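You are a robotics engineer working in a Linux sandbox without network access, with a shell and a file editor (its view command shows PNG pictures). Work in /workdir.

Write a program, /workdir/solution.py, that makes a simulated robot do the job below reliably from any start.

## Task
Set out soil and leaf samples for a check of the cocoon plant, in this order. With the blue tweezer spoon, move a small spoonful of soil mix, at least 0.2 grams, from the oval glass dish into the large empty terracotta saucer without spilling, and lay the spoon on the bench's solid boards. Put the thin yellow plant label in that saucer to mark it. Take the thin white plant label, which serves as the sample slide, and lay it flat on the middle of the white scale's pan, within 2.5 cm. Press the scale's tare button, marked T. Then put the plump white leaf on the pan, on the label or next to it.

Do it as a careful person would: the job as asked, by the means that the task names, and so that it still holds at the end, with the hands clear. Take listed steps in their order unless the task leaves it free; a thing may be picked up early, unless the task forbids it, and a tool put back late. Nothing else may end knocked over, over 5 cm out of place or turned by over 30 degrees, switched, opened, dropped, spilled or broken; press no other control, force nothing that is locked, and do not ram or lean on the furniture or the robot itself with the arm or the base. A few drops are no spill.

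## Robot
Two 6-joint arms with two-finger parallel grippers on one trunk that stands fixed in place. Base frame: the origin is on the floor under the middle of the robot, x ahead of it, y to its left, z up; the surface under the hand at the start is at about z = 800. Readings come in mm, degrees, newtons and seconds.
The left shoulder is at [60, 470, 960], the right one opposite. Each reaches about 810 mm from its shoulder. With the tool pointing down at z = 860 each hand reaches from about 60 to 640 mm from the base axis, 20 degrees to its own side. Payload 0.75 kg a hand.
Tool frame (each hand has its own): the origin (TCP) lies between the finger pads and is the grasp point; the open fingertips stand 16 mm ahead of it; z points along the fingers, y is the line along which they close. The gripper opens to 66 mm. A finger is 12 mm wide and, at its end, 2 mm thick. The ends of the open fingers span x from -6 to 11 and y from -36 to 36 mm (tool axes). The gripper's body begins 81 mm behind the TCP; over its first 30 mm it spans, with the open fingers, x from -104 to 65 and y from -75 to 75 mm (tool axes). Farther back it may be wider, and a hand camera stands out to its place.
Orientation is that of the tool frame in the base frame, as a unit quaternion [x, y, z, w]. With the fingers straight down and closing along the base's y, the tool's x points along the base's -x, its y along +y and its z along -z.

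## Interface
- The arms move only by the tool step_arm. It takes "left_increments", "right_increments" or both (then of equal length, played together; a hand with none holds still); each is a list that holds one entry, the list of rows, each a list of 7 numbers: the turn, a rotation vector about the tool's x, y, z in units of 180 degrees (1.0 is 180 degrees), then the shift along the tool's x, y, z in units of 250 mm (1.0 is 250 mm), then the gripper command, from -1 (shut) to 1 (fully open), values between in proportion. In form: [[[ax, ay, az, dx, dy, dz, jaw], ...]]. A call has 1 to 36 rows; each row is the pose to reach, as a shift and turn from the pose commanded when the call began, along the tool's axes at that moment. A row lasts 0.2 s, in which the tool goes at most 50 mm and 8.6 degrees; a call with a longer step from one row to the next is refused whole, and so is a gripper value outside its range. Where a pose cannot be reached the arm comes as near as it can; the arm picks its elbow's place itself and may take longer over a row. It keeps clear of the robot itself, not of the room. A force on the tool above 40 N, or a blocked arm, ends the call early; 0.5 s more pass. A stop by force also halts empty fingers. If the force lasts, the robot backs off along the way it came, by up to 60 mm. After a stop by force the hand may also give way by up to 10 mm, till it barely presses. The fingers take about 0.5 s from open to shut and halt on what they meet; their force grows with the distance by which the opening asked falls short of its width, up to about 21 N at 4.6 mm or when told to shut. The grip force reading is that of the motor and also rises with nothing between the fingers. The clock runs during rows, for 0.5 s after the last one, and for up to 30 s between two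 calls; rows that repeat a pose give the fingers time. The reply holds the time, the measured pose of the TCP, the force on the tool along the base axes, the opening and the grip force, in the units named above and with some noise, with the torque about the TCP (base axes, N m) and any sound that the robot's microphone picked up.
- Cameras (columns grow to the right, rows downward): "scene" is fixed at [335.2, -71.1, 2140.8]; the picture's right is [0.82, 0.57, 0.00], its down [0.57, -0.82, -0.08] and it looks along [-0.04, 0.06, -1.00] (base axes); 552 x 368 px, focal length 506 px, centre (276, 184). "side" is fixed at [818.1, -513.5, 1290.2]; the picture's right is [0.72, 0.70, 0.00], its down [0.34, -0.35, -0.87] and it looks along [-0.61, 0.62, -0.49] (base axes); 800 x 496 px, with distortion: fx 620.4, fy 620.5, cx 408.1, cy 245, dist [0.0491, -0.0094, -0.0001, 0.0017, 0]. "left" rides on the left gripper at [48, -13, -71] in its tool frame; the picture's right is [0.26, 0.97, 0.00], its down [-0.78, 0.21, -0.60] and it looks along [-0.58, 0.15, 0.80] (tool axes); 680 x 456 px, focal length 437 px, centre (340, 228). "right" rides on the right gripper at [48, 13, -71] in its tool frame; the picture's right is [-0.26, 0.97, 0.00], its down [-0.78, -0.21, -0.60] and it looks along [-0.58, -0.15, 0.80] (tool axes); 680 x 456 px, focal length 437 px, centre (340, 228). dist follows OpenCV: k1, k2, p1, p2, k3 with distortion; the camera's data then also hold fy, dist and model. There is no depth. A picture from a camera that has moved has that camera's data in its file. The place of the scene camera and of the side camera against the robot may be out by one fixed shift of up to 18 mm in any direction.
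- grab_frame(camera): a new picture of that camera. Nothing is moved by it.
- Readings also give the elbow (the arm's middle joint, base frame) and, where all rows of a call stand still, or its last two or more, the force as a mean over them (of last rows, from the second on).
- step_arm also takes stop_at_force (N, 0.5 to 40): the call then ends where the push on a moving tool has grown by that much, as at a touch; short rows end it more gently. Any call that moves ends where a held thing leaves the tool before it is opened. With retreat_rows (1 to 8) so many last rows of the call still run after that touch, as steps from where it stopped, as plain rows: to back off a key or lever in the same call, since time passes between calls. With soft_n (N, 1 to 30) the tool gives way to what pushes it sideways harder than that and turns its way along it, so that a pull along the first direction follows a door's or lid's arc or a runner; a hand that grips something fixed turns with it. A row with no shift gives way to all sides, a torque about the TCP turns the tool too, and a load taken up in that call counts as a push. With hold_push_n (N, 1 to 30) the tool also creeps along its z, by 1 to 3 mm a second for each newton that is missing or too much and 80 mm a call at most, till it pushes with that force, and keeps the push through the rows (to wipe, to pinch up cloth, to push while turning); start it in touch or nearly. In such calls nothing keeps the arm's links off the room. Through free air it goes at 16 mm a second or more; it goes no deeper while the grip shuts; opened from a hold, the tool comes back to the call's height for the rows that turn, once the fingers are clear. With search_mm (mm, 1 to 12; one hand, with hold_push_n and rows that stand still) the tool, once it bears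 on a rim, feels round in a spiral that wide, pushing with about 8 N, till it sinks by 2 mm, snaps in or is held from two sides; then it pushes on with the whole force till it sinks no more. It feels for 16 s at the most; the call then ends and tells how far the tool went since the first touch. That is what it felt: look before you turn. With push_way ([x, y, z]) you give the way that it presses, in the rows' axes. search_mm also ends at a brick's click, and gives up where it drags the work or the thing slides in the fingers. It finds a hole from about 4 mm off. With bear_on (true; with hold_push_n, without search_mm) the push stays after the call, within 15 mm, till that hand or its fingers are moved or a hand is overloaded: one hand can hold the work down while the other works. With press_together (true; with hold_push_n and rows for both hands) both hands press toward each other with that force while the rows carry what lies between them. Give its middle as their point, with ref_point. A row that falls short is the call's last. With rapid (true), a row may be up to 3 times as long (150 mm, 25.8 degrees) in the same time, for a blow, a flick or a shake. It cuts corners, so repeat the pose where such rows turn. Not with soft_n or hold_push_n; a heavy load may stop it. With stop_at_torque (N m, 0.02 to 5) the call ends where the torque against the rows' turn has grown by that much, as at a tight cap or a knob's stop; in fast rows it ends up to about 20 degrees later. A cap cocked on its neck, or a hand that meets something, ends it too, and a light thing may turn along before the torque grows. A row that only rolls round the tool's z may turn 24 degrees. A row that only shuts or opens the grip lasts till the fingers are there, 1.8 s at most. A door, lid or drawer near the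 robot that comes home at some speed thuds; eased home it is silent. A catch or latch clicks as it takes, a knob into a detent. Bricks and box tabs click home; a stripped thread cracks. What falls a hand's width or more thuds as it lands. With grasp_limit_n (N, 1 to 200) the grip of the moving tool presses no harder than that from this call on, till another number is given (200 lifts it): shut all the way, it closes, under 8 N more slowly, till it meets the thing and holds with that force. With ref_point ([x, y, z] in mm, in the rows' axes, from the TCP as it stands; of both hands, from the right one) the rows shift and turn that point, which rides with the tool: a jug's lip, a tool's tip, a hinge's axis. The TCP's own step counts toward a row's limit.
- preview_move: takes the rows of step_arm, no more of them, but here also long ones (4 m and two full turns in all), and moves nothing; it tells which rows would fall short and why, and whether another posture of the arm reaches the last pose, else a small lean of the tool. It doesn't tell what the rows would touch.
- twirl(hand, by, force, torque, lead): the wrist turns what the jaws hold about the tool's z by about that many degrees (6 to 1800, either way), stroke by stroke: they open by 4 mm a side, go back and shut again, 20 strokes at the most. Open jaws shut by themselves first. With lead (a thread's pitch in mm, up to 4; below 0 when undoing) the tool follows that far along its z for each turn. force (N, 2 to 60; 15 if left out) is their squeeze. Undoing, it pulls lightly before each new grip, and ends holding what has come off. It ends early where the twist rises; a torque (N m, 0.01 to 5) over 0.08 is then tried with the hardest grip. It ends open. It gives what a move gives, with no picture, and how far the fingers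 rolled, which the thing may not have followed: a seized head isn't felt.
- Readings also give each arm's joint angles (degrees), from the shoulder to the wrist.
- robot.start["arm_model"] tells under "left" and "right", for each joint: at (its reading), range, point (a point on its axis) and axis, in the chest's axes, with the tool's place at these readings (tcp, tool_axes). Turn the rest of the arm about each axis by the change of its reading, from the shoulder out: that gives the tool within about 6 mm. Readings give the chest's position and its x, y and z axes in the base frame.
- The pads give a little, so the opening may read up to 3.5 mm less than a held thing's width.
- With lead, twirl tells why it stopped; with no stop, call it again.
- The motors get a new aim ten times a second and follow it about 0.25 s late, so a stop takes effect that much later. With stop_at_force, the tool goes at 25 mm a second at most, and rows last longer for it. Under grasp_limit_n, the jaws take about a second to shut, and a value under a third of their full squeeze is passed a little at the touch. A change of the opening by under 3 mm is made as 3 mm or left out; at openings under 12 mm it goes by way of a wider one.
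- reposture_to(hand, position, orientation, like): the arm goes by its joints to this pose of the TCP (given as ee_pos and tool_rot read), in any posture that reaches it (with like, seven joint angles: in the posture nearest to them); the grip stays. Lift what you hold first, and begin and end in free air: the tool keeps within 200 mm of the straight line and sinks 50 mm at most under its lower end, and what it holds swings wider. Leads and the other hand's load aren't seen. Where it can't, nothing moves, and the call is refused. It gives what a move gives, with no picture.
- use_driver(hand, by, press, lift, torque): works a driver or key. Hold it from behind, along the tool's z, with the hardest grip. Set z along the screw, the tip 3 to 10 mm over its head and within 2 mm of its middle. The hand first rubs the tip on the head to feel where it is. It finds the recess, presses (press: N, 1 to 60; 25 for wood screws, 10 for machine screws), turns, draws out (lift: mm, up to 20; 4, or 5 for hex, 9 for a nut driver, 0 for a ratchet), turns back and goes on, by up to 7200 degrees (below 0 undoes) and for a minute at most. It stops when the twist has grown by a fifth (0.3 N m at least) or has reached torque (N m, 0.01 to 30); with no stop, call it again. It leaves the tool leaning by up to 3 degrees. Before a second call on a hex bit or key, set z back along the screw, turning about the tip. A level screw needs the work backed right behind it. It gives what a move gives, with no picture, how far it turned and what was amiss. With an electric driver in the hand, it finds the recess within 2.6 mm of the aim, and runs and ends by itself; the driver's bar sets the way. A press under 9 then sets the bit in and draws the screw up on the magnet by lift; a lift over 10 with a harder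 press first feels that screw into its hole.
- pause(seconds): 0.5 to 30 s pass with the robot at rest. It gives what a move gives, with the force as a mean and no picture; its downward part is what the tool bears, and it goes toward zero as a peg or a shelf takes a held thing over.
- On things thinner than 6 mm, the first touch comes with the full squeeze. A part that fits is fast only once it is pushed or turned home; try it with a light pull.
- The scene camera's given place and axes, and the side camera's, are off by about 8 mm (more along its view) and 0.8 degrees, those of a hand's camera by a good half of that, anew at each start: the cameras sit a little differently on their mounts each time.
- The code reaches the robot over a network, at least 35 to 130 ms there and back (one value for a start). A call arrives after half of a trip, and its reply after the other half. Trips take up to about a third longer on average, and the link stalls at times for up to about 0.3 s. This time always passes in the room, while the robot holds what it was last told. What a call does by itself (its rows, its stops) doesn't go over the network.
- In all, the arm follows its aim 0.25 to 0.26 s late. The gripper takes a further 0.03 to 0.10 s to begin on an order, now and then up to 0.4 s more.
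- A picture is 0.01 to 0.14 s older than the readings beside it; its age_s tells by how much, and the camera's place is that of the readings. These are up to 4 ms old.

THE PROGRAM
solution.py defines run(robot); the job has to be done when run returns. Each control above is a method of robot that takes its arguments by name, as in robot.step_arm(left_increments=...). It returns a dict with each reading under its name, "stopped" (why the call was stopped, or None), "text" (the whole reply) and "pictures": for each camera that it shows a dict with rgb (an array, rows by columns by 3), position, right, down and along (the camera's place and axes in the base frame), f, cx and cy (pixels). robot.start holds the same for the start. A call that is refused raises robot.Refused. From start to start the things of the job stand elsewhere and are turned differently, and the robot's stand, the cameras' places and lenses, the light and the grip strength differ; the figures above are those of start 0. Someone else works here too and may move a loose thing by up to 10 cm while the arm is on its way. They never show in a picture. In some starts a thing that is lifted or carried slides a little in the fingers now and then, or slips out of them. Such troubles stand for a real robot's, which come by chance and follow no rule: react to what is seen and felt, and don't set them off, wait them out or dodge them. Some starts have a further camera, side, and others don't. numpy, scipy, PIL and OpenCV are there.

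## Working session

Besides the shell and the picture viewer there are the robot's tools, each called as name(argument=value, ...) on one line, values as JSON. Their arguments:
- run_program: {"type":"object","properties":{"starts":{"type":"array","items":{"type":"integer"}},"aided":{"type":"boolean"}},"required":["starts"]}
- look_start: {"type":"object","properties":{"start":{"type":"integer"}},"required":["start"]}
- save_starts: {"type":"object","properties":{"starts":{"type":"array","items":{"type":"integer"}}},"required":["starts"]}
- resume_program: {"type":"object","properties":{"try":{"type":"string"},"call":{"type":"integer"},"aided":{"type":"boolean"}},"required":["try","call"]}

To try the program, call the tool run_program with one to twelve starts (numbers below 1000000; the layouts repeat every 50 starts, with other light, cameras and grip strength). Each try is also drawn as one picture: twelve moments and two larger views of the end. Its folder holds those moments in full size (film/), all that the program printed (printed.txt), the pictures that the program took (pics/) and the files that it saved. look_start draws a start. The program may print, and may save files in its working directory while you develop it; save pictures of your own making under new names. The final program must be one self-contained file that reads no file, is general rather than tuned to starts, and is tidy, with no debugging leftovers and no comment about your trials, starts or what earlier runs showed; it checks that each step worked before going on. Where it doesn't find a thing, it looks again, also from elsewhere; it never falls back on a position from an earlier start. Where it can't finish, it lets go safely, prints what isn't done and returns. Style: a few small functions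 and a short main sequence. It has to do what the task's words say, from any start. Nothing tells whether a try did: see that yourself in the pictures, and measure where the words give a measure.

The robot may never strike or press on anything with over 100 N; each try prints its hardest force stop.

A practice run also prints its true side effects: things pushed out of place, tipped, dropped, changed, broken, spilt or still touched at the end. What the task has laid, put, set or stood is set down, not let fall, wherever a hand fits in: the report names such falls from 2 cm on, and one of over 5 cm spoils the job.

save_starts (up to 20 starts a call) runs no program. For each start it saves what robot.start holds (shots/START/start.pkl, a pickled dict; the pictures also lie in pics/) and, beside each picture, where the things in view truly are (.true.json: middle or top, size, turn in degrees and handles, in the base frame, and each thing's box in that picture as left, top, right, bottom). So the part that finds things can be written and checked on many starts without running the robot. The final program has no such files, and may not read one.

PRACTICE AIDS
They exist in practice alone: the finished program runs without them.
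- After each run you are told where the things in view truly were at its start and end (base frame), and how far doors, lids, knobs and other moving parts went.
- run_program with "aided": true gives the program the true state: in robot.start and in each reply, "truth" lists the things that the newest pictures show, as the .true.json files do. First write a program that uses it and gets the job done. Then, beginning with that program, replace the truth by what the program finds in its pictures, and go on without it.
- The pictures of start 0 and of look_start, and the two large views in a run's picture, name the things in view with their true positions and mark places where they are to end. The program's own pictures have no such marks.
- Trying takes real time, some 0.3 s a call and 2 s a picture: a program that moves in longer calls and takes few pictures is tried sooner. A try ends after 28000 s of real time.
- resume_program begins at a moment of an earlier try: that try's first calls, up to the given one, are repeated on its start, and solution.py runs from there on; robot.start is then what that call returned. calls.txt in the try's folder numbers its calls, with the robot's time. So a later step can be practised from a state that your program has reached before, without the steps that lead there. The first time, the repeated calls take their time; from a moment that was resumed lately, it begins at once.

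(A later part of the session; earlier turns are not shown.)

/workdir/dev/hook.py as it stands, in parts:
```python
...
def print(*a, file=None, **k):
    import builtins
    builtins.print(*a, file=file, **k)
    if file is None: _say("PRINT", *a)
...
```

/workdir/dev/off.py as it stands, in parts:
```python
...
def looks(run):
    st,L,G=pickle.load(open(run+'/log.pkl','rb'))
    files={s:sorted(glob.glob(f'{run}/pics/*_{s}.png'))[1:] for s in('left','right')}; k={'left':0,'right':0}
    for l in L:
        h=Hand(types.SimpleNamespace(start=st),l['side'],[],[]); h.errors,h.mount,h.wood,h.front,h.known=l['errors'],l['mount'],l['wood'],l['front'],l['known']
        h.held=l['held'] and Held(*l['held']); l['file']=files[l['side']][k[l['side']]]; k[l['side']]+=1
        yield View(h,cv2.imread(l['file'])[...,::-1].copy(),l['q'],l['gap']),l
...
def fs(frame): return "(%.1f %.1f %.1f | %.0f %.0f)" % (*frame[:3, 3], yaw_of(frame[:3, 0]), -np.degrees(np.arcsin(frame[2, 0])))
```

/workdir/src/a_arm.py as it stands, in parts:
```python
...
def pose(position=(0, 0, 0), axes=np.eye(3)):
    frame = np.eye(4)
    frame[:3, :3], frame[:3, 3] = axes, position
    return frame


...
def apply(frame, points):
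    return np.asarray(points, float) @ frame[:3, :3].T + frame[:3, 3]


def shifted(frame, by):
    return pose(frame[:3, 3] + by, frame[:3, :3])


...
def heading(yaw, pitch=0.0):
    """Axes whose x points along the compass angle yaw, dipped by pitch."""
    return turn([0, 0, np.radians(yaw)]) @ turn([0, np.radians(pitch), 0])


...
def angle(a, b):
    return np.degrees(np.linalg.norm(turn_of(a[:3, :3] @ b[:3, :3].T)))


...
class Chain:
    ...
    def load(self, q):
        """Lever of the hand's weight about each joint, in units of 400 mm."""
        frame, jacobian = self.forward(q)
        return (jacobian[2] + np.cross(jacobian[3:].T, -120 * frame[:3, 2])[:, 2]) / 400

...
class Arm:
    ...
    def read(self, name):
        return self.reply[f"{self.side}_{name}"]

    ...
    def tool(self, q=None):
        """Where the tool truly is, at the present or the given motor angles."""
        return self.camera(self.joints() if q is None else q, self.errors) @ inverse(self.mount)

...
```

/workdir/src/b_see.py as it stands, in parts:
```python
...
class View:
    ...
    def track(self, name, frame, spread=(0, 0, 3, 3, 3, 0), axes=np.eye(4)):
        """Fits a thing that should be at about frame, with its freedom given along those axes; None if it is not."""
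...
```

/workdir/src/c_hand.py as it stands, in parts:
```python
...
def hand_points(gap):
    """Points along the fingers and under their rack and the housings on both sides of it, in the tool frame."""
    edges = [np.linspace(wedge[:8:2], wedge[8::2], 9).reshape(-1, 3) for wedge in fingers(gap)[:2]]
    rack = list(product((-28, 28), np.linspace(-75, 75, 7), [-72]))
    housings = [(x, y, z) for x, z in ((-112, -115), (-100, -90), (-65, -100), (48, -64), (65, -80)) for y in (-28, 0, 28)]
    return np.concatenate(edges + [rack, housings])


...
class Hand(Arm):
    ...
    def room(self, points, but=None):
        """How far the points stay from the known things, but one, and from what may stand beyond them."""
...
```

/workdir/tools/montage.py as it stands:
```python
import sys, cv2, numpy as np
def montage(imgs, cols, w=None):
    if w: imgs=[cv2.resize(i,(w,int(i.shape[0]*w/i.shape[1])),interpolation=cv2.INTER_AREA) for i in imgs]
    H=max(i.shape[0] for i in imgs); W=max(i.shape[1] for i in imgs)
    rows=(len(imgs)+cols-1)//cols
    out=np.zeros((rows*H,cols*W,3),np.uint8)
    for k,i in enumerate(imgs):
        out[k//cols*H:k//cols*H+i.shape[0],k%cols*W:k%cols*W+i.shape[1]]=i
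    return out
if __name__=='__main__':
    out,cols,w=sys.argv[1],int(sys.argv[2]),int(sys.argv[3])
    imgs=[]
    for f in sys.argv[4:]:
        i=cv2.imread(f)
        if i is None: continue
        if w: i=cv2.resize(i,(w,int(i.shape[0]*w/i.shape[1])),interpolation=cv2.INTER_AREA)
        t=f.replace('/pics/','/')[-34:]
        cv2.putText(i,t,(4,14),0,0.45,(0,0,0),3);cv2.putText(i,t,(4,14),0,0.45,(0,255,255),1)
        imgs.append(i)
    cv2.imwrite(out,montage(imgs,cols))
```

```bash
cd /workdir && cat runs/024_start16/dev.txt | cut -c1-220
```

```text
[24 44s] survey right front 270.9 cpu 8 saucer 1.00 481,-259; yellow label 0.96 625,-230; soil 0.95 458,-58; pot 0.88 624,-229; spoon 0.92 327,-355; pot 0.92 795,-345; pot 0.74 472,-288; pot 0.71 461,-246
[26 56s] locate saucer (481.4 -258.9 800.0 | 115 -0) m0.99 true [480.0, -260.0, 810.0] y-90.0 t0
[26 56s]   granules 0 
[28 61s] locate soil (458.0 -55.6 837.0 | -178 -0) m0.95 true [460.0, -55.0, 826.0] y0.0 t0
[30 69s] locate spoon (326.5 -355.1 805.0 | 139 -0) m0.95 true [327.0, -356.0, 805.0] y139.0 t0
[30 69s]   way cost 0.0 room 36 z axis [-0.47  0.4  -0.79]
[35 80s]   track spoon (324.2 -354.5 805.0 | 139 -0) m0.93 d2.3 true [327.0, -356.0, 805.0] y139.0 t0
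[38 86s]   grip 0 -> 7.0 tip [ 316.4 -347.6  804.1]
[39 88s]   way cost 6.0 room 72 z axis [ 0.17  0.65 -0.74]
[43 99s]       held spoon [-4.4 -0.1 -0. ] yaw/tilt 75.0 20 exp (447.0 -182.0 926.5 | 75 20) gap 7.0
[43 99s]   track soil (461.9 -55.8 837.0 | 178 -0) m0.99 d3.9 true [460.0, -55.0, 826.0] y0.0 t0
[45 111s]   way cost 0.7 room 19 z axis [ 0.9  -0.2  -0.39]
[48 118s]       held spoon [-4.9 -0.8  0.4] yaw/tilt 76.0 4 exp (465.3 -329.1 870.0 | 77 -4) gap 7.0
[48 118s]   track saucer (481.2 -259.0 800.0 | 113 -0) m0.89 d0.2 true [480.0, -260.0, 810.0] y-90.0 t0
[51 138s]   way cost 0.0 room 72 z axis [-0.11  0.6  -0.79]
[56 149s]   grip 19 -> 18.9 tip [ 323.  -343.9  805.7]
[60 159s] locate saucer (481.5 -259.2 800.0 | 147 -0) m0.99 true [480.0, -260.0, 810.0] y-90.0 t0
[60 159s]   granules 105 [ 476. -236.  808.]
[62 164s] locate soil (460.1 -54.7 837.0 | -176 -0) m0.95 true [460.0, -55.0, 826.0] y0.0 t0
[64 172s] locate spoon (325.6 -356.5 805.0 | 99 -0) m0.96 true [325.0, -358.0, 805.0] y99.0 t0
[64 172s]   way cost 0.0 room 71 z axis [-0.09  0.61 -0.79]
[66 180s]     ~ tweezer spoon [325.0, -358.0, 805.0] -> [350.0, -305.0, 805.0] 91.0 0
[67 180s]   track spoon None true [350.0, -305.0, 805.0] y91.0 t0
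[75 196s] locate spoon (349.9 -303.0 805.0 | 91 -0) m0.95 true [350.0, -305.0, 805.0] y91.0 t0
[75 196s]   way cost 0.0 room 39 z axis [-0.01  0.62 -0.79]
[78 204s]   track spoon (349.5 -303.1 805.0 | 91 -0) m0.92 d0.5 true [350.0, -305.0, 805.0] y91.0 t0
[84 213s]   grip 0 -> 7.0 tip [ 348.9 -291.7  804.5]
[85 215s]   way cost 6.0 room 78 z axis [ 0.17  0.65 -0.74]
[91 227s]       held spoon [-1.7 -0.6  0.8] yaw/tilt 75.0 20 exp (419.7 -171.6 925.6 | 75 20) gap 7.0
[91 227s]   track soil (458.3 -59.5 837.0 | -177 -0) m0.97 d5.1 true [460.0, -55.0, 826.0] y0.0 t0
[93 240s]   way cost 0.7 room 13 z axis [ 0.85 -0.35 -0.39]
[99 250s]       held spoon [-1.8 -0.3  0.8] yaw/tilt 67.0 4 exp (452.5 -324.2 869.3 | 67 -4) gap 7.0
[99 250s]   track saucer (481.4 -259.1 800.0 | 146 -0) m0.90 d0.2 true [480.0, -260.0, 810.0] y-90.0 t0
[102 269s]   way cost 0.0 room 38 z axis [-0.11  0.61 -0.79]
[109 282s]   grip 19 -> 19.0 tip [ 346.7 -292.7  805.3]
[113 292s] locate saucer (481.4 -258.7 800.0 | 62 -0) m0.99 true [480.0, -260.0, 810.0] y-90.0 t0
[113 292s]   granules 195 [ 476. -241.  808.]
[115 296s] locate spoon (349.1 -302.8 805.0 | 100 -0) m0.94 true [349.0, -305.0, 805.0] y100.0 t0
[115 296s]   bowl 0
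[118 299s] locate spoon (348.9 -303.2 805.0 | 100 -0) m0.95 true [349.0, -305.0, 805.0] y100.0 t0
[121 304s] locate saucer (481.6 -258.7 800.0 | 47 -0) m0.99 true [480.0, -260.0, 810.0] y-90.0 t0
[121 304s]   granules 207 [ 471. -241.  808.]
[123 308s] locate yellow label (622.6 -229.1 861.0 | -0 -0) m0.95 true [620.0, -230.0, 861.0] y0.0 t0
[123 308s]   way cost 0.3 room 46 z axis [ 0.42 -0.   -0.91]
[125 310s]   track yellow label (622.4 -229.1 861.0 | -0 -0) m0.97 d0.2 true [620.0, -230.0, 861.0] y0.0 t0
[131 320s]   grip 0 -> 15.8 tip [ 624.4 -231.   858. ]
[132 322s]   way cost 3.4 room 24 z axis [ 0.43 -0.   -0.9 ]
[136 328s]       held yellow label [-1.8 -2.6 -0.6] yaw/tilt -1.0 0 exp (480.8 -267.4 850.6 | 0 -0) gap 15.8
[136 328s]   track saucer (481.6 -259.3 800.0 | 49 -0) m0.99 d0.6 true [480.0, -260.0, 810.0] y-90.0 t0
[141 336s]   grip 28 -> 27.9 tip [ 484.2 -268.5  808.3]
[167 385s] survey left front 275.8 cpu 31 small saucer 0.99 682,290; scale 1.00 446,190; button 0.95 360,135; leaf 0.85 729,198; pot 0.87 678,122; soil 0.93 455,-48; scale 0.93 470,165; leaf 0.80 625,-72; white label 0.8
[169 400s] locate button (359.7 135.6 800.0 | 147 -0) m0.94 true [354.0, 135.0, 819.0] yNone tNone
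[172 404s] locate scale (445.6 190.4 800.0 | -180 -0) m0.99 true [440.0, 190.0, 809.0] y-90.0 t0
[174 410s] locate white label (645.5 115.9 848.5 | 1 -76) m0.83 true [626.0, 120.0, 848.0] y0.0 t76
[174 410s]   way cost 0.0 room 18 z axis [ 0.87  0.02 -0.5 ]
[180 419s]   track white label (638.1 121.7 848.5 | 0 -76) m0.99 d9.5 true [626.0, 120.0, 848.0] y0.0 t76
[186 428s]     ~ white label [626.0, 120.0, 848.0] -> [625.0, 123.0, 848.0] 9.0 74
[186 428s]   grip 0 -> 15.6 tip [648.7 124.5 878.4]
[187 430s]   way cost 0.0 room 32 z axis [-0.29  0.01 -0.96]
[191 438s]       held white label [-5.2  0.1  3. ] yaw/tilt 3.0 7 exp (463.2 190.9 863.0 | 0 0) gap 15.8
[191 438s]   track scale (445.8 190.7 800.0 | -180 -0) m1.00 d0.4 true [440.0, 190.0, 809.0] y-90.0 t0
[197 447s]   grip 28 -> 27.9 tip [495.1 195.1 821.7]
[201 455s]   marks >.5 281 [11.  2.] >.08 1127
[203 458s] locate button (359.5 135.6 800.0 | 150 -0) m0.94 true [354.0, 135.0, 819.0] yNone tNone
[203 458s]   way cost 0.0 room 29 z axis [ 0.  0. -1.]
[207 464s]   track button (359.4 135.9 800.0 | 149 -0) m0.94 d0.3 true [354.0, 135.0, 819.0] yNone tNone
[208 465s]   grip 0 -> 0.0 tip [358.6 135.8 843.9]
[214 473s] ['heard: click']
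[218 479s]   marks >.5 318 [12.  2.] >.08 1079
[220 484s] locate leaf (729.3 196.7 805.0 | -135 -0) m0.86 true [718.0, 198.0, 805.0] y49.0 t30
[220 484s]   way cost 26.0 room -4 z axis [ 0.66 -0.2  -0.72]
[224 490s]   track leaf (729.7 198.9 805.0 | -134 -0) m0.86 d2.3 true [718.0, 198.0, 805.0] y49.0 t30
[230 499s]     ~ cocoon plant leaf [718.0, 198.0, 805.0] -> [720.0, 192.0, 805.0] 29.0 31
[230 499s]   grip 0 -> 8.5 tip [732.6 196.7 815.7]
[231 501s] PRINT add_leaf: the leaf is not between the fingers
[232 502s]   grip 26 -> 26.0 tip [711.4 203.9 837. ]
[235 509s]   marks >.5 287 [12.  2.] >.08 1018
[237 513s] locate leaf (731.6 188.8 805.0 | -157 -0) m0.86 true [720.0, 191.0, 805.0] y26.0 t30
[237 513s]   way cost 14.3 room 2 z axis [ 0.58 -0.31 -0.75]
[244 523s]   track leaf (734.6 190.7 805.0 | -153 -0) m0.73 d3.6 true [720.0, 191.0, 805.0] y26.0 t30
[245 525s] STOP stopped in row 8 (left hand): the force on the tool passed its limit at 40 N (the readings are from after the stop); the commanded pose is now the measured one
[245 525s] PRINT add_leaf: the left arm was stopped: stopped in row 8 (left hand): the force on the tool passed its limit at 40 N (the readings are from after the stop); the commanded pose is now the measured one
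[246 527s]   grip 36 -> 36.4 tip [734.1 192.7 812. ]
[250 535s]   marks >.5 300 [12.  2.] >.08 1089
[252 539s] locate leaf (730.5 189.5 805.0 | -156 -0) m0.87 true [720.0, 191.0, 805.0] y26.0 t30
[252 539s]   way cost 13.9 room 3 z axis [ 0.58 -0.31 -0.75]
[259 548s]   track leaf (732.7 190.5 805.0 | -155 -0) m0.77 d2.4 true [720.0, 191.0, 805.0] y26.0 t30
[265 557s]   grip 0 -> 11.1 tip [732.6 190.7 809.2]
[266 559s]   way cost 1.4 room 90 z axis [ 0.1  -0.65 -0.75]
[273 571s]       held leaf [10.  -1.3  3.3] yaw/tilt -69.0 31 exp (462.0 210.9 856.6 | 150 -1) gap 11.1
[273 571s]   track scale (446.2 192.7 800.0 | 179 -0) m0.99 d2.0 true [440.0, 190.0, 809.0] y-90.0 t0
[279 579s]   grip 23 -> 23.0 tip [464.8 212.  830.1]
[283 588s]   marks >.5 307 [12.  0.] >.08 4457
[284 592s] PRINT All done.
[284 592s] cpu 33
```

View /workdir/runs/024_start16/film.png

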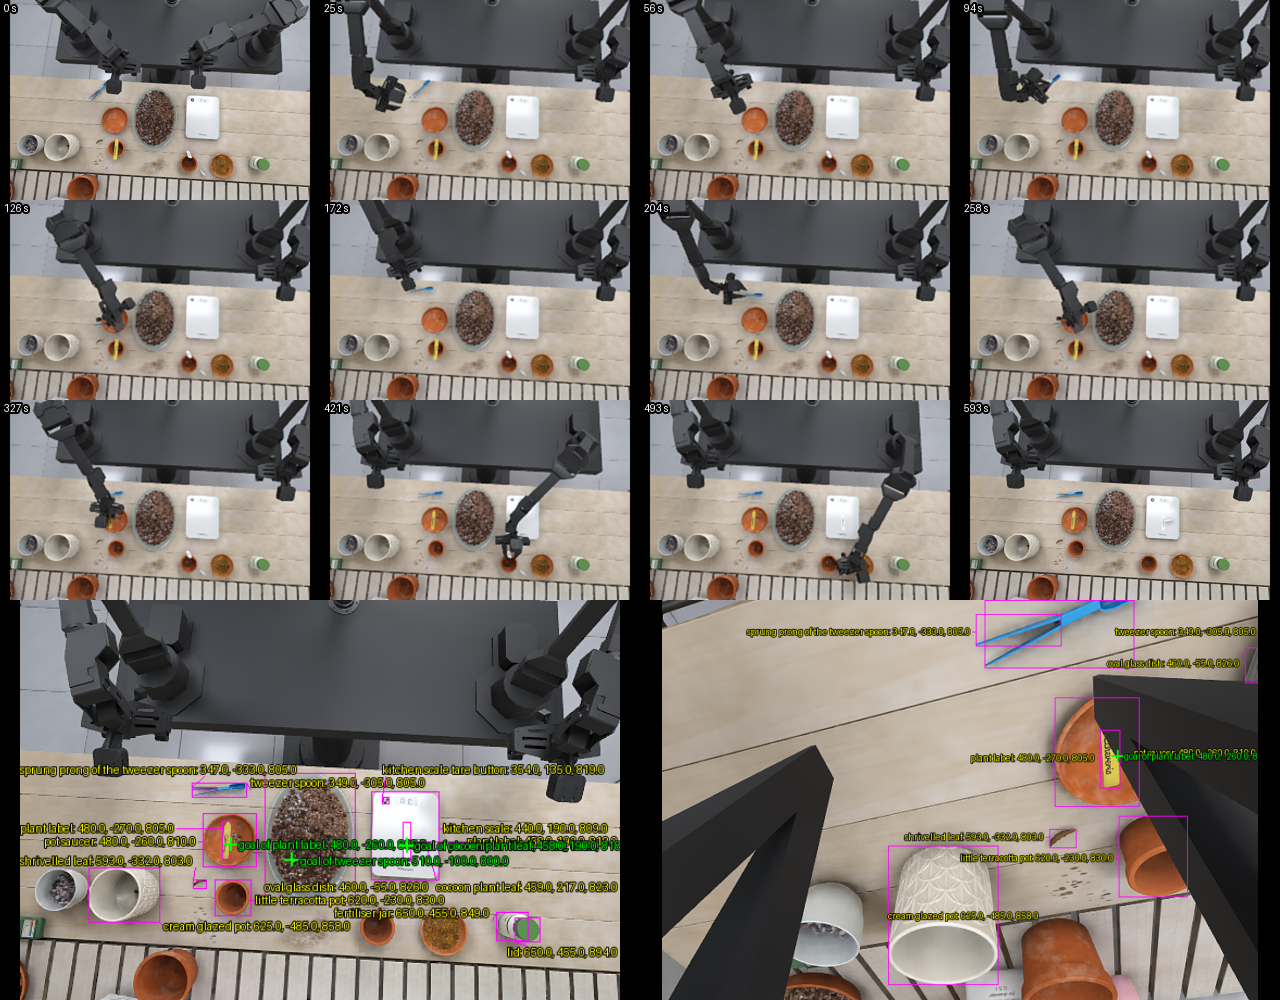

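```bash
cd /workdir && cat runs/024_start0/dev.txt | cut -c1-200 | grep -v "locate\|track" ; ls runs/024_start16/ runs/024_start16/pics | tail -40; sed -n 218,270p runs/024_start16/calls.txt | cut -c1-200
```

```text
[24 42s] survey right front 223.3 cpu 9 saucer 1.00 434,-161; pot 0.96 575,-130; yellow label 0.96 576,-129; soil 0.93 411,39; spoon 0.81 273,-166; soil 0.81 433,4; pot 0.77 431,-182; pot 0.73 746,-24
[26 54s]   granules 0 
[30 61s]   way cost 0.0 room 52 z axis [ 0.05  0.61 -0.79]
[40 78s]   grip 0 -> 7.6 tip [ 272.4 -159.   802.9]
[41 80s]   way cost 6.0 room 71 z axis [ 0.17  0.64 -0.75]
[45 89s]       held spoon [-0.5  3.7 -0.4] yaw/tilt 75.0 20 exp (367.7 -97.3 926.2 | 75 20) gap 7.4
[47 102s]   way cost 0.7 room 20 z axis [ 0.9  -0.2  -0.39]
[50 109s]       held spoon [-2.9  4.1 -1.1] yaw/tilt 76.0 3 exp (417.6 -229.2 870.3 | 77 -4) gap 7.1
[53 128s]   way cost 0.0 room 36 z axis [-0.11  0.6  -0.79]
[61 142s]   grip 19 -> 19.1 tip [ 269.6 -160.1  803.7]
[65 151s]   granules 245 [ 417. -156.  808.]
[67 155s]   bowl 0
[73 162s]   granules 280 [ 417. -157.  808.]
[75 166s]   way cost 0.4 room 46 z axis [ 0.42 -0.   -0.91]
[84 179s]   grip 0 -> 15.9 tip [ 574.9 -131.6  857.9]
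[85 181s]   way cost 4.5 room 37 z axis [ 0.    0.42 -0.91]
[88 189s]       held yellow label [-1.2  3.3 -0.7] yaw/tilt 90.0 1 exp (443.3 -160.8 852.7 | 90 -0) gap 15.9
[94 197s]   grip 28 -> 27.8 tip [ 443.3 -161.6  808.8]
[120 248s] survey left front 217.1 cpu 28 white label 0.98 576,220; scale 1.00 387,290; leaf 0.91 534,278; small saucer 0.99 623,389; button 0.97 302,234; soil 0.97 407,45; pot 0.79 619,218; leaf 0.82
[127 276s]   way cost 0.0 room 18 z axis [ 0.87  0.   -0.5 ]
[132 288s]   grip 0 -> 15.6 tip [588.5 219.1 884.2]
[133 289s]   way cost 0.0 room 33 z axis [-0.27 -0.   -0.96]
[136 296s]       held white label [ 3.5  1.2 -5.6] yaw/tilt 0.0 9 exp (404.5 290.9 864.6 | -1 -0) gap 15.6
[142 304s]   grip 28 -> 27.8 tip [443.4 286.6 821.7]
[146 312s]   marks >.5 315 [12.  2.] >.08 1569
[148 316s]   way cost 0.0 room 38 z axis [ 0.  0. -1.]
[153 322s]   grip 0 -> 0.0 tip [300.1 233.7 844.6]
[159 330s] ['heard: click']
[163 336s]   marks >.5 322 [11.  2.] >.08 1161
[165 341s]   way cost 1.4 room 11 z axis [-0.11 -0.13 -0.98]
[175 358s]   grip 0 -> 10.8 tip [532.2 277.4 803.1]
[176 360s]   way cost 0.3 room 74 z axis [ 0.18 -0.01 -0.98]
[180 371s]       held leaf [-2.9 -2.   1.5] yaw/tilt -3.0 30 exp (406.0 309.1 862.5 | 178 -0) gap 10.8
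[184 377s]   grip 23 -> 22.8 tip [406.6 310.7 822.4]
[188 384s]   marks >.5 320 [12.  1.] >.08 5267
[189 386s] PRINT All done.
[189 386s] cpu 30
199_left.json
199_left.png
202_left.json
202_left.png
205_left.json
205_left.png
207_left.json
207_left.png
213_left.json
213_left.png
225_left.json
225_left.png
236_left.json
236_left.png
238_left.json
238_left.png
242_left.json
242_left.png
254_left.json
254_left.png
256_left.json
256_left.png
260_left.json
260_left.png
272_left.json
272_left.png
274_left.json
274_left.png
282_left.json
282_left.png
288_left.json
288_left.png
290_left.json
290_left.png
298_left.json
298_left.png
312_left.json
312_left.png
323_left.json
323_left.png
218 479.2 s grab_frame
219 483.5 s step_arm
220 483.6 s grab_frame
221 485.6 s step_arm
222 489.2 s step_arm
223 490.3 s step_arm
224 490.4 s grab_frame
225 492.6 s step_arm
226 493.7 s step_arm
227 494.7 s step_arm
228 495.7 s step_arm
229 496.8 s step_arm
230 499.0 s step_arm
231 500.8 s step_arm
232 502.2 s step_arm
233 504.4 s step_arm
234 508.7 s step_arm
235 508.8 s grab_frame
236 513.1 s step_arm
237 513.2 s grab_frame
238 515.4 s step_arm
239 518.8 s step_arm
240 520.0 s step_arm
241 521.0 s step_arm
242 522.0 s step_arm
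243 523.1 s step_arm
244 523.2 s grab_frame
245 525.3 s step_arm
246 526.8 s step_arm
247 529.4 s step_arm
248 530.3 s reposture_to
249 534.7 s step_arm
250 534.9 s grab_frame
251 539.3 s step_arm
252 539.5 s grab_frame
253 541.5 s step_arm
254 544.3 s step_arm
255 545.3 s step_arm
256 546.4 s step_arm
257 547.4 s step_arm
258 548.4 s step_arm
259 548.5 s grab_frame
260 550.8 s step_arm
261 551.9 s step_arm
262 552.9 s step_arm
263 554.0 s step_arm
264 555.0 s step_arm
265 557.4 s step_arm
266 559.3 s step_arm
267 561.5 s step_arm
268 566.6 s step_arm
269 567.6 s step_arm
270 568.7 s step_arm
```

```bash
cd /workdir && python3 tools/montage.py view/m1.png 3 560 runs/024_start16/pics/{238,242,256,260,274,282}_left.png
```

```text
(no output)
```

View /workdir/view/m1.png

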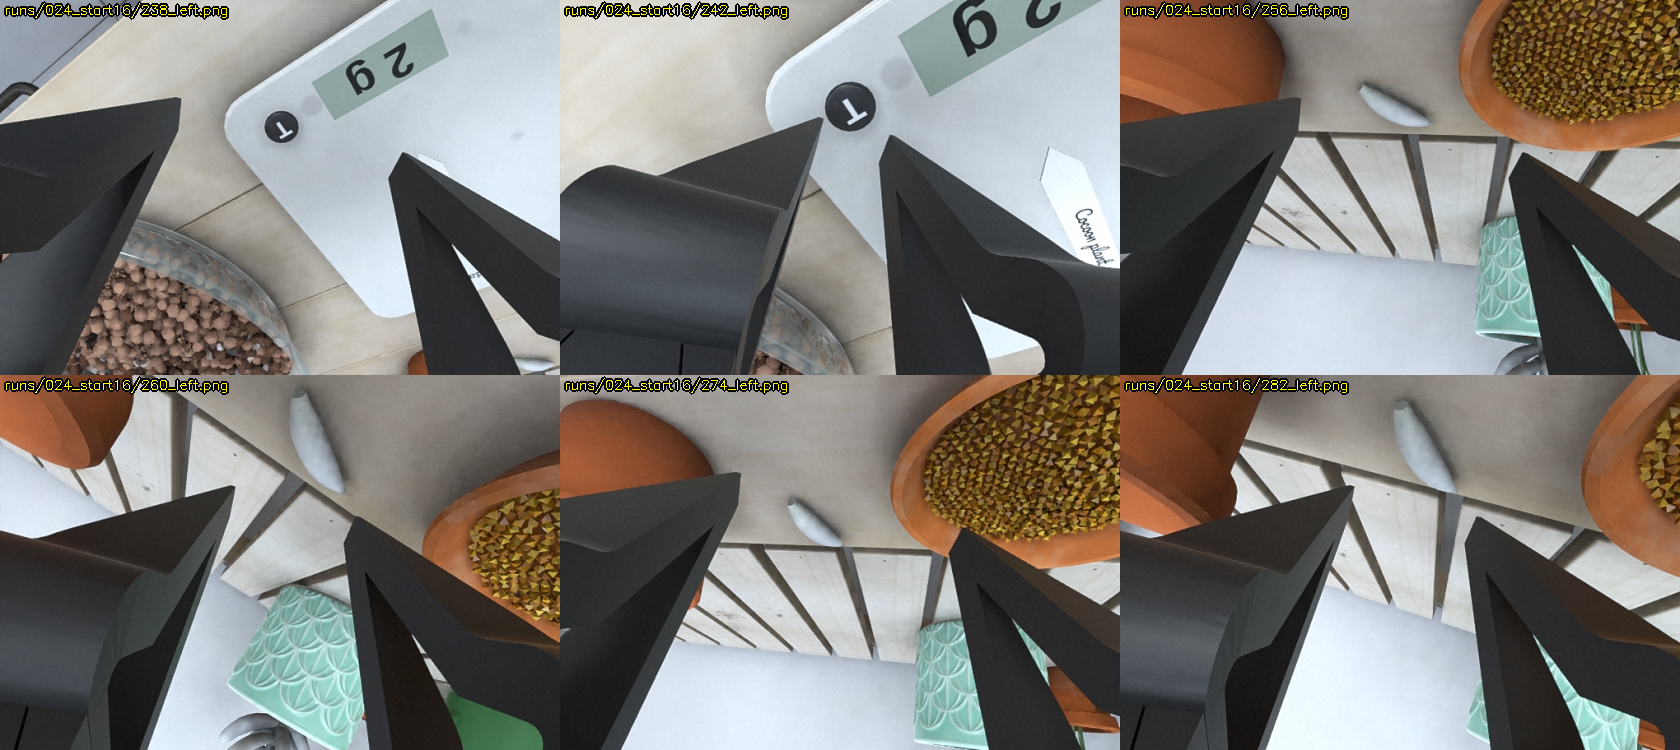

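```bash
cd /workdir && cat dev/off.py dev/plan.py tools/planall.sh
```

```text
# offline access to a run's looks: for v,l in looks('runs/013_start0')
import pickle,sys,time,types,glob,os,re
exec(''.join(open('/workdir/src/'+f).read() for f in ('a_arm.py','b_see.py','c_hand.py','d_job.py')))
sys.path.insert(0,'/workdir/tools'); from montage import montage
np.set_printoptions(precision=1,suppress=True,linewidth=200)
def looks(run):
    st,L,G=pickle.load(open(run+'/log.pkl','rb'))
    files={s:sorted(glob.glob(f'{run}/pics/*_{s}.png'))[1:] for s in('left','right')}; k={'left':0,'right':0}
    for l in L:
        h=Hand(types.SimpleNamespace(start=st),l['side'],[],[]); h.errors,h.mount,h.wood,h.front,h.known=l['errors'],l['mount'],l['wood'],l['front'],l['known']
        h.held=l['held'] and Held(*l['held']); l['file']=files[l['side']][k[l['side']]]; k[l['side']]+=1
        yield View(h,cv2.imread(l['file'])[...,::-1].copy(),l['q'],l['gap']),l
def draw(v,found=(),lines=(),name=None):
    im=v.rgb[...,::-1].copy(); fr=v.free(name); im[~fr]=im[~fr]//2+np.uint8([60,0,0])
    for f in found:
        for h in hulls(inverse(f.frame)@v.camera(),KINDS[f.name].parts): cv2.polylines(im,[np.round(h*8).astype(np.int32)],True,(0,160,0),1,cv2.LINE_AA,3)
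        p=project(v.camera(),f.frame[:3,3]).astype(int); cv2.putText(im,f'{f.name} {f.match:.2f}',(int(p[0])-30,int(p[1])),0,.6,(255,0,0),2)
    for l in lines: cv2.line(im,tuple(map(int,l[0])),tuple(map(int,l[1])),(0,0,255),2)
    return im
def fs(frame): return "(%.1f %.1f %.1f | %.0f %.0f)" % (*frame[:3, 3], yaw_of(frame[:3, 0]), -np.degrees(np.arcsin(frame[2, 0])))
# offline: runs the job's motion planning on all layouts with perfect perception
import pickle,sys,time,types
exec(''.join(open('/workdir/src/'+f).read() for f in ('a_arm.py','b_see.py','c_hand.py','d_job.py')))
np.set_printoptions(precision=1,suppress=True,linewidth=200)
LAY=pickle.load(open('/workdir/dev/layouts.pkl','rb'))
def world(l):
    W={}
    def P(n,z,pitch=0,dy=0): t=l[n]; return pose([*t['centre'][:2],z],heading(t.get('yaw',0)+dy,pitch))
    sc=P('kitchen scale',800,0,90)
    R=dict(saucer=P('pot saucer',800),pot=shifted(sc,[180,-420,0]),soil=P('oval glass dish',837),spoon=P('tweezer spoon',805)); R['yellow label']=P('plant label',861)
    L=dict(scale=sc,button=P('kitchen scale tare button',800),pot=shifted(sc,[230,-70,0]),soil=R['soil'],leaf=P('cocoon plant leaf',805))
    L['small saucer']=shifted(sc,[235,100,0]); L['white label']=P('plant labelL',848.5,-76)
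    return dict(right=R,left=L),sc[0,3]-170,shifted(sc,[185,-675,0])
class FV:
    def __init__(s,h): s.h=h
    def track(s,n,f,*a,**k): return Sighting(n,f,1,None,s)
    def find(s,n,height=None): return [Sighting(n,s.h.known[n if height is None else 'saucer'],1,None,s)]
def send(self,aims,**o):
    for q in aims:
        T=self.tool(q); P=apply(T,hand_points(self.opening if self.opening else 10))
        if self.known:
            r=self.room(P); k=r.argmin()
            if r[k]<STAT.get(STEP[0],(1e9,))[0]: STAT[STEP[0]]=(r[k],)
        c=np.maximum(np.linalg.norm(P[:,:2]-CREAM[:2,3],axis=1)-60,P[:,2]-917).min(); STAT['cream']=min(STAT.get('cream',(1e9,)),(c,STEP[0],ROWS[0]))
        STAT['q5']=min(STAT.get('q5',(1e9,)),(abs(np.degrees(q[4])),STEP[0],ROWS[0])); STAT['q4']=max(STAT.get('q4',(0,)),(abs(np.degrees(q[3])),))
    self.aim=aims[-1]; ROWS[0]+=len(aims); return 'click'
Arm.send=send; Arm.anchor=lambda s:None; Arm.settle=lambda *a:None
_j=Arm.joints
Arm.joints=lambda s: s.aim if hasattr(s,'aim') else _j(s)
_r=Arm.read
Arm.read=lambda s,n: ({'spoon':7,'leaf':10}.get(s.held.name,16) if s.held else s.opening) if n=='finger_gap' else _r(s,n)
Hand.look=lambda s:FV(s)
_s=Hand.survey
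Hand.sight=lambda s,v,n:[Sighting(k,f,1,None,None) for k,f in W[s.side].items()]
def cal(s,v): s.front=FRONT
Hand.calibrate=cal
GR=[0]
def granules(v,s):
    GR[0]+=1; return apply(s,np.random.rand(200*(GR[0]>1),3)*8+[0,25,0])
soil_in_bowl=lambda s:0
marks=[0]
def marks_on_pan(h):
    h.look_at(pan_of(h,h.known['scale']),260); marks[0]+=1; m=np.zeros((249,249),np.float32)
    if marks[0]%3!=2: m[110:140,110:140]=1
    return m
_c=Hand.choose
def choose(s,w,*a):
    w=list(w); o=_c(s,w,*a); z=o.poses[-1][:3,2]; WAYS.append('%.1f'%o.cost); return o
Hand.choose=choose
_a=attempt
def attempt(r,h,step):
    STEP[0]=step.__name__; return _a(r,h,step)
STEP=['']
if __name__=='__main__':
  for i in map(int,sys.argv[1:]) if sys.argv[1:] else range(50):
    st=pickle.load(open(f'/workdir/shots/{i}/start.pkl','rb'))
    W,FRONT,CREAM=world(LAY[i]); STAT={}; ROWS=[0]; WAYS=[]; marks[0]=0; GR[0]=0; t=time.time()
    print(i,end=' ')
    try: run(types.SimpleNamespace(start=st,Refused=KeyError))
    except Trouble as e: print('EXC',e)
    print('   ',' '.join('%s %.0f'%(k.split('_')[-1],v[0])+str(v[1:] or '') for k,v in STAT.items()),'| ways',' '.join(WAYS),'| rows',ROWS[0],'%.0fs'%(time.time()-t))
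cd /workdir; (python3 dev/plan.py $(seq 0 24) > /tmp/p1.txt 2>&1 &  python3 dev/plan.py $(seq 25 49) > /tmp/p2.txt 2>&1; wait); cat /tmp/p1.txt /tmp/p2.txt | tr -d '\n' | sed -E 's/([0-9]s)([0-9]+ )/\1\n\2/g' | sed -e 's/All done.   //' -e "s/'//g" -e 's/move_soil/ms/g' -e 's/mark_saucer/mk/' -e 's/ | rows.*//' -e 's/ spoon [0-9]* saucer -14 slide 0 tare -1//' | cut -c1-200 > /tmp/p.txt
```

```bash
cd /workdir && cat > /tmp/a.py <<'E'
exec(open('/workdir/dev/off.py').read())
run='runs/024_start16'
st,L,G=pickle.load(open(run+'/log.pkl','rb'))
V=[(v,l) for v,l in looks(run) if l['n']==224]
v,l=V[0]; h=v.hand
print({k:fs(f) for k,f in h.known.items()}, h.errors)
for g in G:
    if g[5] in (225,226,229,230,245,246,260,261,264,265):
        T=h.tool(g[3]); A=h.tool(g[1]); P=hand_points(30); W=apply(T,P); r=h.room(W); o=np.argsort(r)[:3]
        print(g[5],'tip',apply(T,[0,0,16]),'aim',apply(A,[0,0,16]),'ang %.1f'%angle(T,A),'y',T[:3,1].round(2), [(P[k],W[k].round(),round(r[k])) for k in o])
E
python3 /tmp/a.py; ls runs/024_start16/film
```

```text
{'leaf': '(729.3 196.7 805.0 | -135 -0)', 'white label': '(463.8 190.7 824.8 | 0 -0)', 'scale': '(445.8 190.7 800.0 | -180 -0)', 'soil': '(454.9 -47.9 837.0 | 171 -0)', 'pot': '(678.3 121.7 800.0 | 133 -0)', 'button': '(359.4 135.9 800.0 | 149 -0)', 'small saucer': '(681.7 290.4 800.0 | 170 -0)'} [ 0.6  0.2 -0.2 -1.7 -1.   1.   0.1  0.3 -0.7  4.4 -4.  -6.2 -0.   0.2  0.2 -0.7  0.3  0.  -0.8]
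225 tip [730.8 198.1 814.2] aim [729.6 198.6 806.6] ang 0.7 y [-0.1  0.9 -0.3] [(array([ 17.1, -44.5, -45.2]), array([681., 163., 863.]), 1), (array([ 11.9,  32.6, -19. ]), array([695., 232., 821.]), 3), (array([ 15.4, -40.5, -36.5]), array([688., 166., 856.]), 3)]
226 tip [730.8 198.1 814.1] aim [729.7 198.9 806.6] ang 0.5 y [-0.1  0.9 -0.3] [(array([ 17.1, -44.5, -45.2]), array([681., 163., 863.]), 1), (array([ 11.9,  32.6, -19. ]), array([695., 232., 821.]), 3), (array([ 15.4, -40.5, -36.5]), array([688., 166., 856.]), 3)]
229 tip [731.2 198.1 813.8] aim [729.7 198.9 806.6] ang 0.7 y [-0.1  0.9 -0.3] [(array([ 17.1, -44.5, -45.2]), array([682., 163., 862.]), 0), (array([ 11.9,  32.6, -19. ]), array([696., 232., 820.]), 2), (array([ 15.4, -40.5, -36.5]), array([688., 166., 856.]), 3)]
230 tip [732.6 196.7 815.7] aim [731.2 198.1 813.8] ang 0.5 y [-0.1  0.9 -0.3] [(array([ 15.4, -40.5, -36.5]), array([690., 164., 858.]), 2), (array([ 17.1, -44.5, -45.2]), array([683., 162., 864.]), 2), (array([ 11.9,  32.6, -19. ]), array([697., 230., 822.]), 4)]
246 tip [734.1 192.7 812. ] aim [733.4 192.8 810.8] ang 0.4 y [ 0.2  1.  -0.2] [(array([ 17.1, -44.5, -45.2]), array([674., 168., 855.]), 5), (array([ 18.8, -48.5, -54. ]), array([667., 167., 861.]), 5), (array([ 15.4, -40.5, -36.5]), array([682., 169., 849.]), 6)]
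260 tip [733.5 192.8 811. ] aim [732.7 190.5 805.5] ang 0.4 y [ 0.2  0.9 -0.2] [(array([ 11.9,  32.6, -19. ]), array([712., 235., 824.]), 6), (array([ 17.1, -44.5, -45.2]), array([673., 170., 854.]), 7), (array([ 18.8, -48.5, -54. ]), array([666., 169., 860.]), 7)]
261 tip [734.3 192.  811.1] aim [732.7 190.5 805.5] ang 0.4 y [ 0.2  0.9 -0.2] [(array([ 17.1, -44.5, -45.2]), array([674., 169., 854.]), 6), (array([ 18.8, -48.5, -54. ]), array([666., 168., 860.]), 6), (array([ 11.9,  32.6, -19. ]), array([713., 234., 824.]), 6)]
264 tip [734.8 191.6 811. ] aim [732.7 190.5 805.5] ang 0.5 y [ 0.2  0.9 -0.2] [(array([ 17.1, -44.5, -45.2]), array([674., 169., 854.]), 5), (array([ 18.8, -48.5, -54. ]), array([667., 168., 860.]), 5), (array([ 15.4, -40.5, -36.5]), array([682., 170., 847.]), 6)]
265 tip [732.6 190.7 809.2] aim [734.8 191.6 811. ] ang 0.2 y [ 0.2  0.9 -0.2] [(array([ 17.1, -44.5, -45.2]), array([672., 168., 852.]), 5), (array([ 18.8, -48.5, -54. ]), array([664., 167., 858.]), 5), (array([ 15.4, -40.5, -36.5]), array([679., 169., 846.]), 5)]
00_0s.png
01_25s.png
02_56s.png
03_94s.png
04_126s.png
05_172s.png
06_204s.png
07_258s.png
08_327s.png
09_421s.png
10_493s.png
11_593s.png
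```

```bash
cd /workdir && cat > dev/an6.py <<'E'
# true camera pose of each look from the landmarks' true places, against the calibrated model
exec(open('/workdir/dev/off.py').read())
LAY=pickle.load(open('/workdir/dev/layouts.pkl','rb'))
def truth(run):
    l=LAY[int(run.split('start')[1])%50]
    def P(n,z,pitch=0,dy=0): t=l[n]; return pose([*t['centre'][:2],z],heading(t.get('yaw',0)+dy,pitch))
    sc=P('kitchen scale',800,0,90)
    return dict(right=dict(saucer=P('pot saucer',800),pot=shifted(sc,[180,-420,0])),left={'scale':sc,'button':P('kitchen scale tare button',800),'pot':shifted(sc,[230,-70,0]),'small saucer':shifted(sc,[235,100,0])}),sc[0,3]-170
if __name__=='__main__':
  run=sys.argv[1]; W,front=truth(run)
  for v,l in looks(run):
    h=v.hand
    if h.front is None or l['side']!=sys.argv[2]: continue
    ref='scale' if h.side=='left' else 'saucer'
    off=np.r_[h.known[ref][:2,3]-W[h.side][ref][:2,3],0]
    out=[]
    for n,f in W[h.side].items():
        f=shifted(f,off)
        s=v.track(n,f,spread=(0,0,3,10,10,10))
        if s and s.match>.8 and len(s.edge)>40: out.append('%s %s m%.2f'%(n,s.frame[:3,3]-f[:3,3],s.match))
    T=h.tool(v.q)
    print(l['n'],T[:3,3].round(),T[:3,2].round(1),np.degrees(v.q).round(),'; '.join(out))
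E
python3 dev/an6.py runs/024_start16 left
```

```text
169 [331. 160. 912.] [ 0.  0. -1.] [48. 16. 98.  2. 67. -1.] scale [-0.   0.7  0.7] m1.00; button [-1.7  1.4  3.9] m0.98
172 [ 346.  233. 1066.] [-0.  0. -1.] [39.  3. 86.  1. 93.  2.] scale [ 0.1  0.  -0.9] m1.00; button [-0.6  0.9  2. ] m0.97; small saucer [ 1.9  0.4 -0.9] m0.96
174 [577. 147. 950.] [ 0.2 -0.1 -1. ] [32. 47. 40.  1. 79. -1.] small saucer [-0.1 -0.3  2.5] m0.98
180 [623. 115. 919.] [ 0.9  0.  -0.5] [ 42.  44.  68. -67.  41.  87.] small saucer [ 3.3  2.3 -0. ] m0.97
191 [499. 194. 875.] [-0.3  0.  -1. ] [ 29.  52.  44.   9. 100.  28.] scale [0.2 0.3 0.1] m1.00
201 [410. 212. 978.] [-0. -0. -1.] [36. 16. 84.  2. 80.  0.] scale [ 0.4 -0.3 -0.7] m1.00; pot [ 2.6 -1.3 -0.7] m0.98; small saucer [-8.  -0.1  6.6] m0.94
203 [332. 157. 912.] [ 0.  0. -1.] [49. 16. 97.  2. 67. -1.] scale [-0.3  0.4  0.4] m1.00; button [-2.   1.   3.9] m0.98; pot [-1.7 -0.2  2.6] m0.97
207 [359. 136. 860.] [ 0. -0. -1.] [48. 26. 93.  2. 62. -2.] button [-1.7  0.8  3.3] m0.98
218 [409. 213. 976.] [ 0. -0. -1.] [36. 16. 85.  2. 80.  0.] scale [ 0.7 -0.1 -0.4] m1.00; pot [ 2.7 -1.4 -0.1] m0.99; small saucer [-7.2 -0.2  6.8] m0.93
220 [652. 226. 881.] [ 0.5 -0.2 -0.9] [22. 44. 61.  2. 46. -1.] pot [-4.8  4.1  9.3] m1.00
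224 [701. 204. 851.] [ 0.7 -0.2 -0.7] [23. 53. 57. -9. 29. 43.] pot [-0.6 -0.4  4. ] m0.98; small saucer [ 30.   22.4 -30.7] m0.87
235 [408. 214. 972.] [ 0. -0. -1.] [36. 16. 86.  2. 79.  0.] scale [ 0.9 -0.2 -1. ] m0.99; button [0.1 1.3 3.5] m0.87; pot [ 3.  -1.3 -0.5] m0.98; small saucer [-8.   0.1  6.8] m0.96
237 [648. 227. 861.] [ 0.4 -0.2 -0.9] [22. 46. 62.  2. 45. -1.] pot [-0.6  0.   3.4] m0.99
244 [706. 201. 849.] [ 0.6 -0.3 -0.8] [21. 56. 49. 10. 36.  1.] pot [ 0.8 -0.8  4. ] m0.99; small saucer [2.3 0.3 2.3] m0.99
250 [413. 212. 973.] [ 0. -0. -1.] [36. 17. 84.  2. 80.  0.] scale [ 0.5 -0.4 -0.3] m1.00; pot [ 2.8 -1.3 -0.3] m0.98; small saucer [-6.8 -0.   6.3] m0.96
252 [656. 217. 873.] [ 0.5 -0.2 -0.9] [22. 47. 57.  2. 47. -1.] pot [-0.1 -0.1  3.1] m0.99
259 [705. 202. 848.] [ 0.6 -0.3 -0.8] [21. 56. 50. 10. 36.  2.] pot [ 1.1 -1.2  3.5] m0.99; small saucer [1.8 0.5 2.3] m0.99
273 [461. 221. 873.] [ 0.1 -0.7 -0.8] [ 17.  22. 107.  58.  47. -89.] scale [ 1.1  1.  -0.5] m0.99; pot [-7.5  5.6  4.4] m0.98
283 [408. 213. 970.] [-0.  0. -1.] [36. 17. 85.  2. 80. -0.] scale [ 0.2 -2.5 -0.6] m0.99; button [-0.5 -1.6  2. ] m0.83; pot [ 2.4 -4.  -0.3] m0.99; small saucer [-7.1 -2.5  6.2] m0.94
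```

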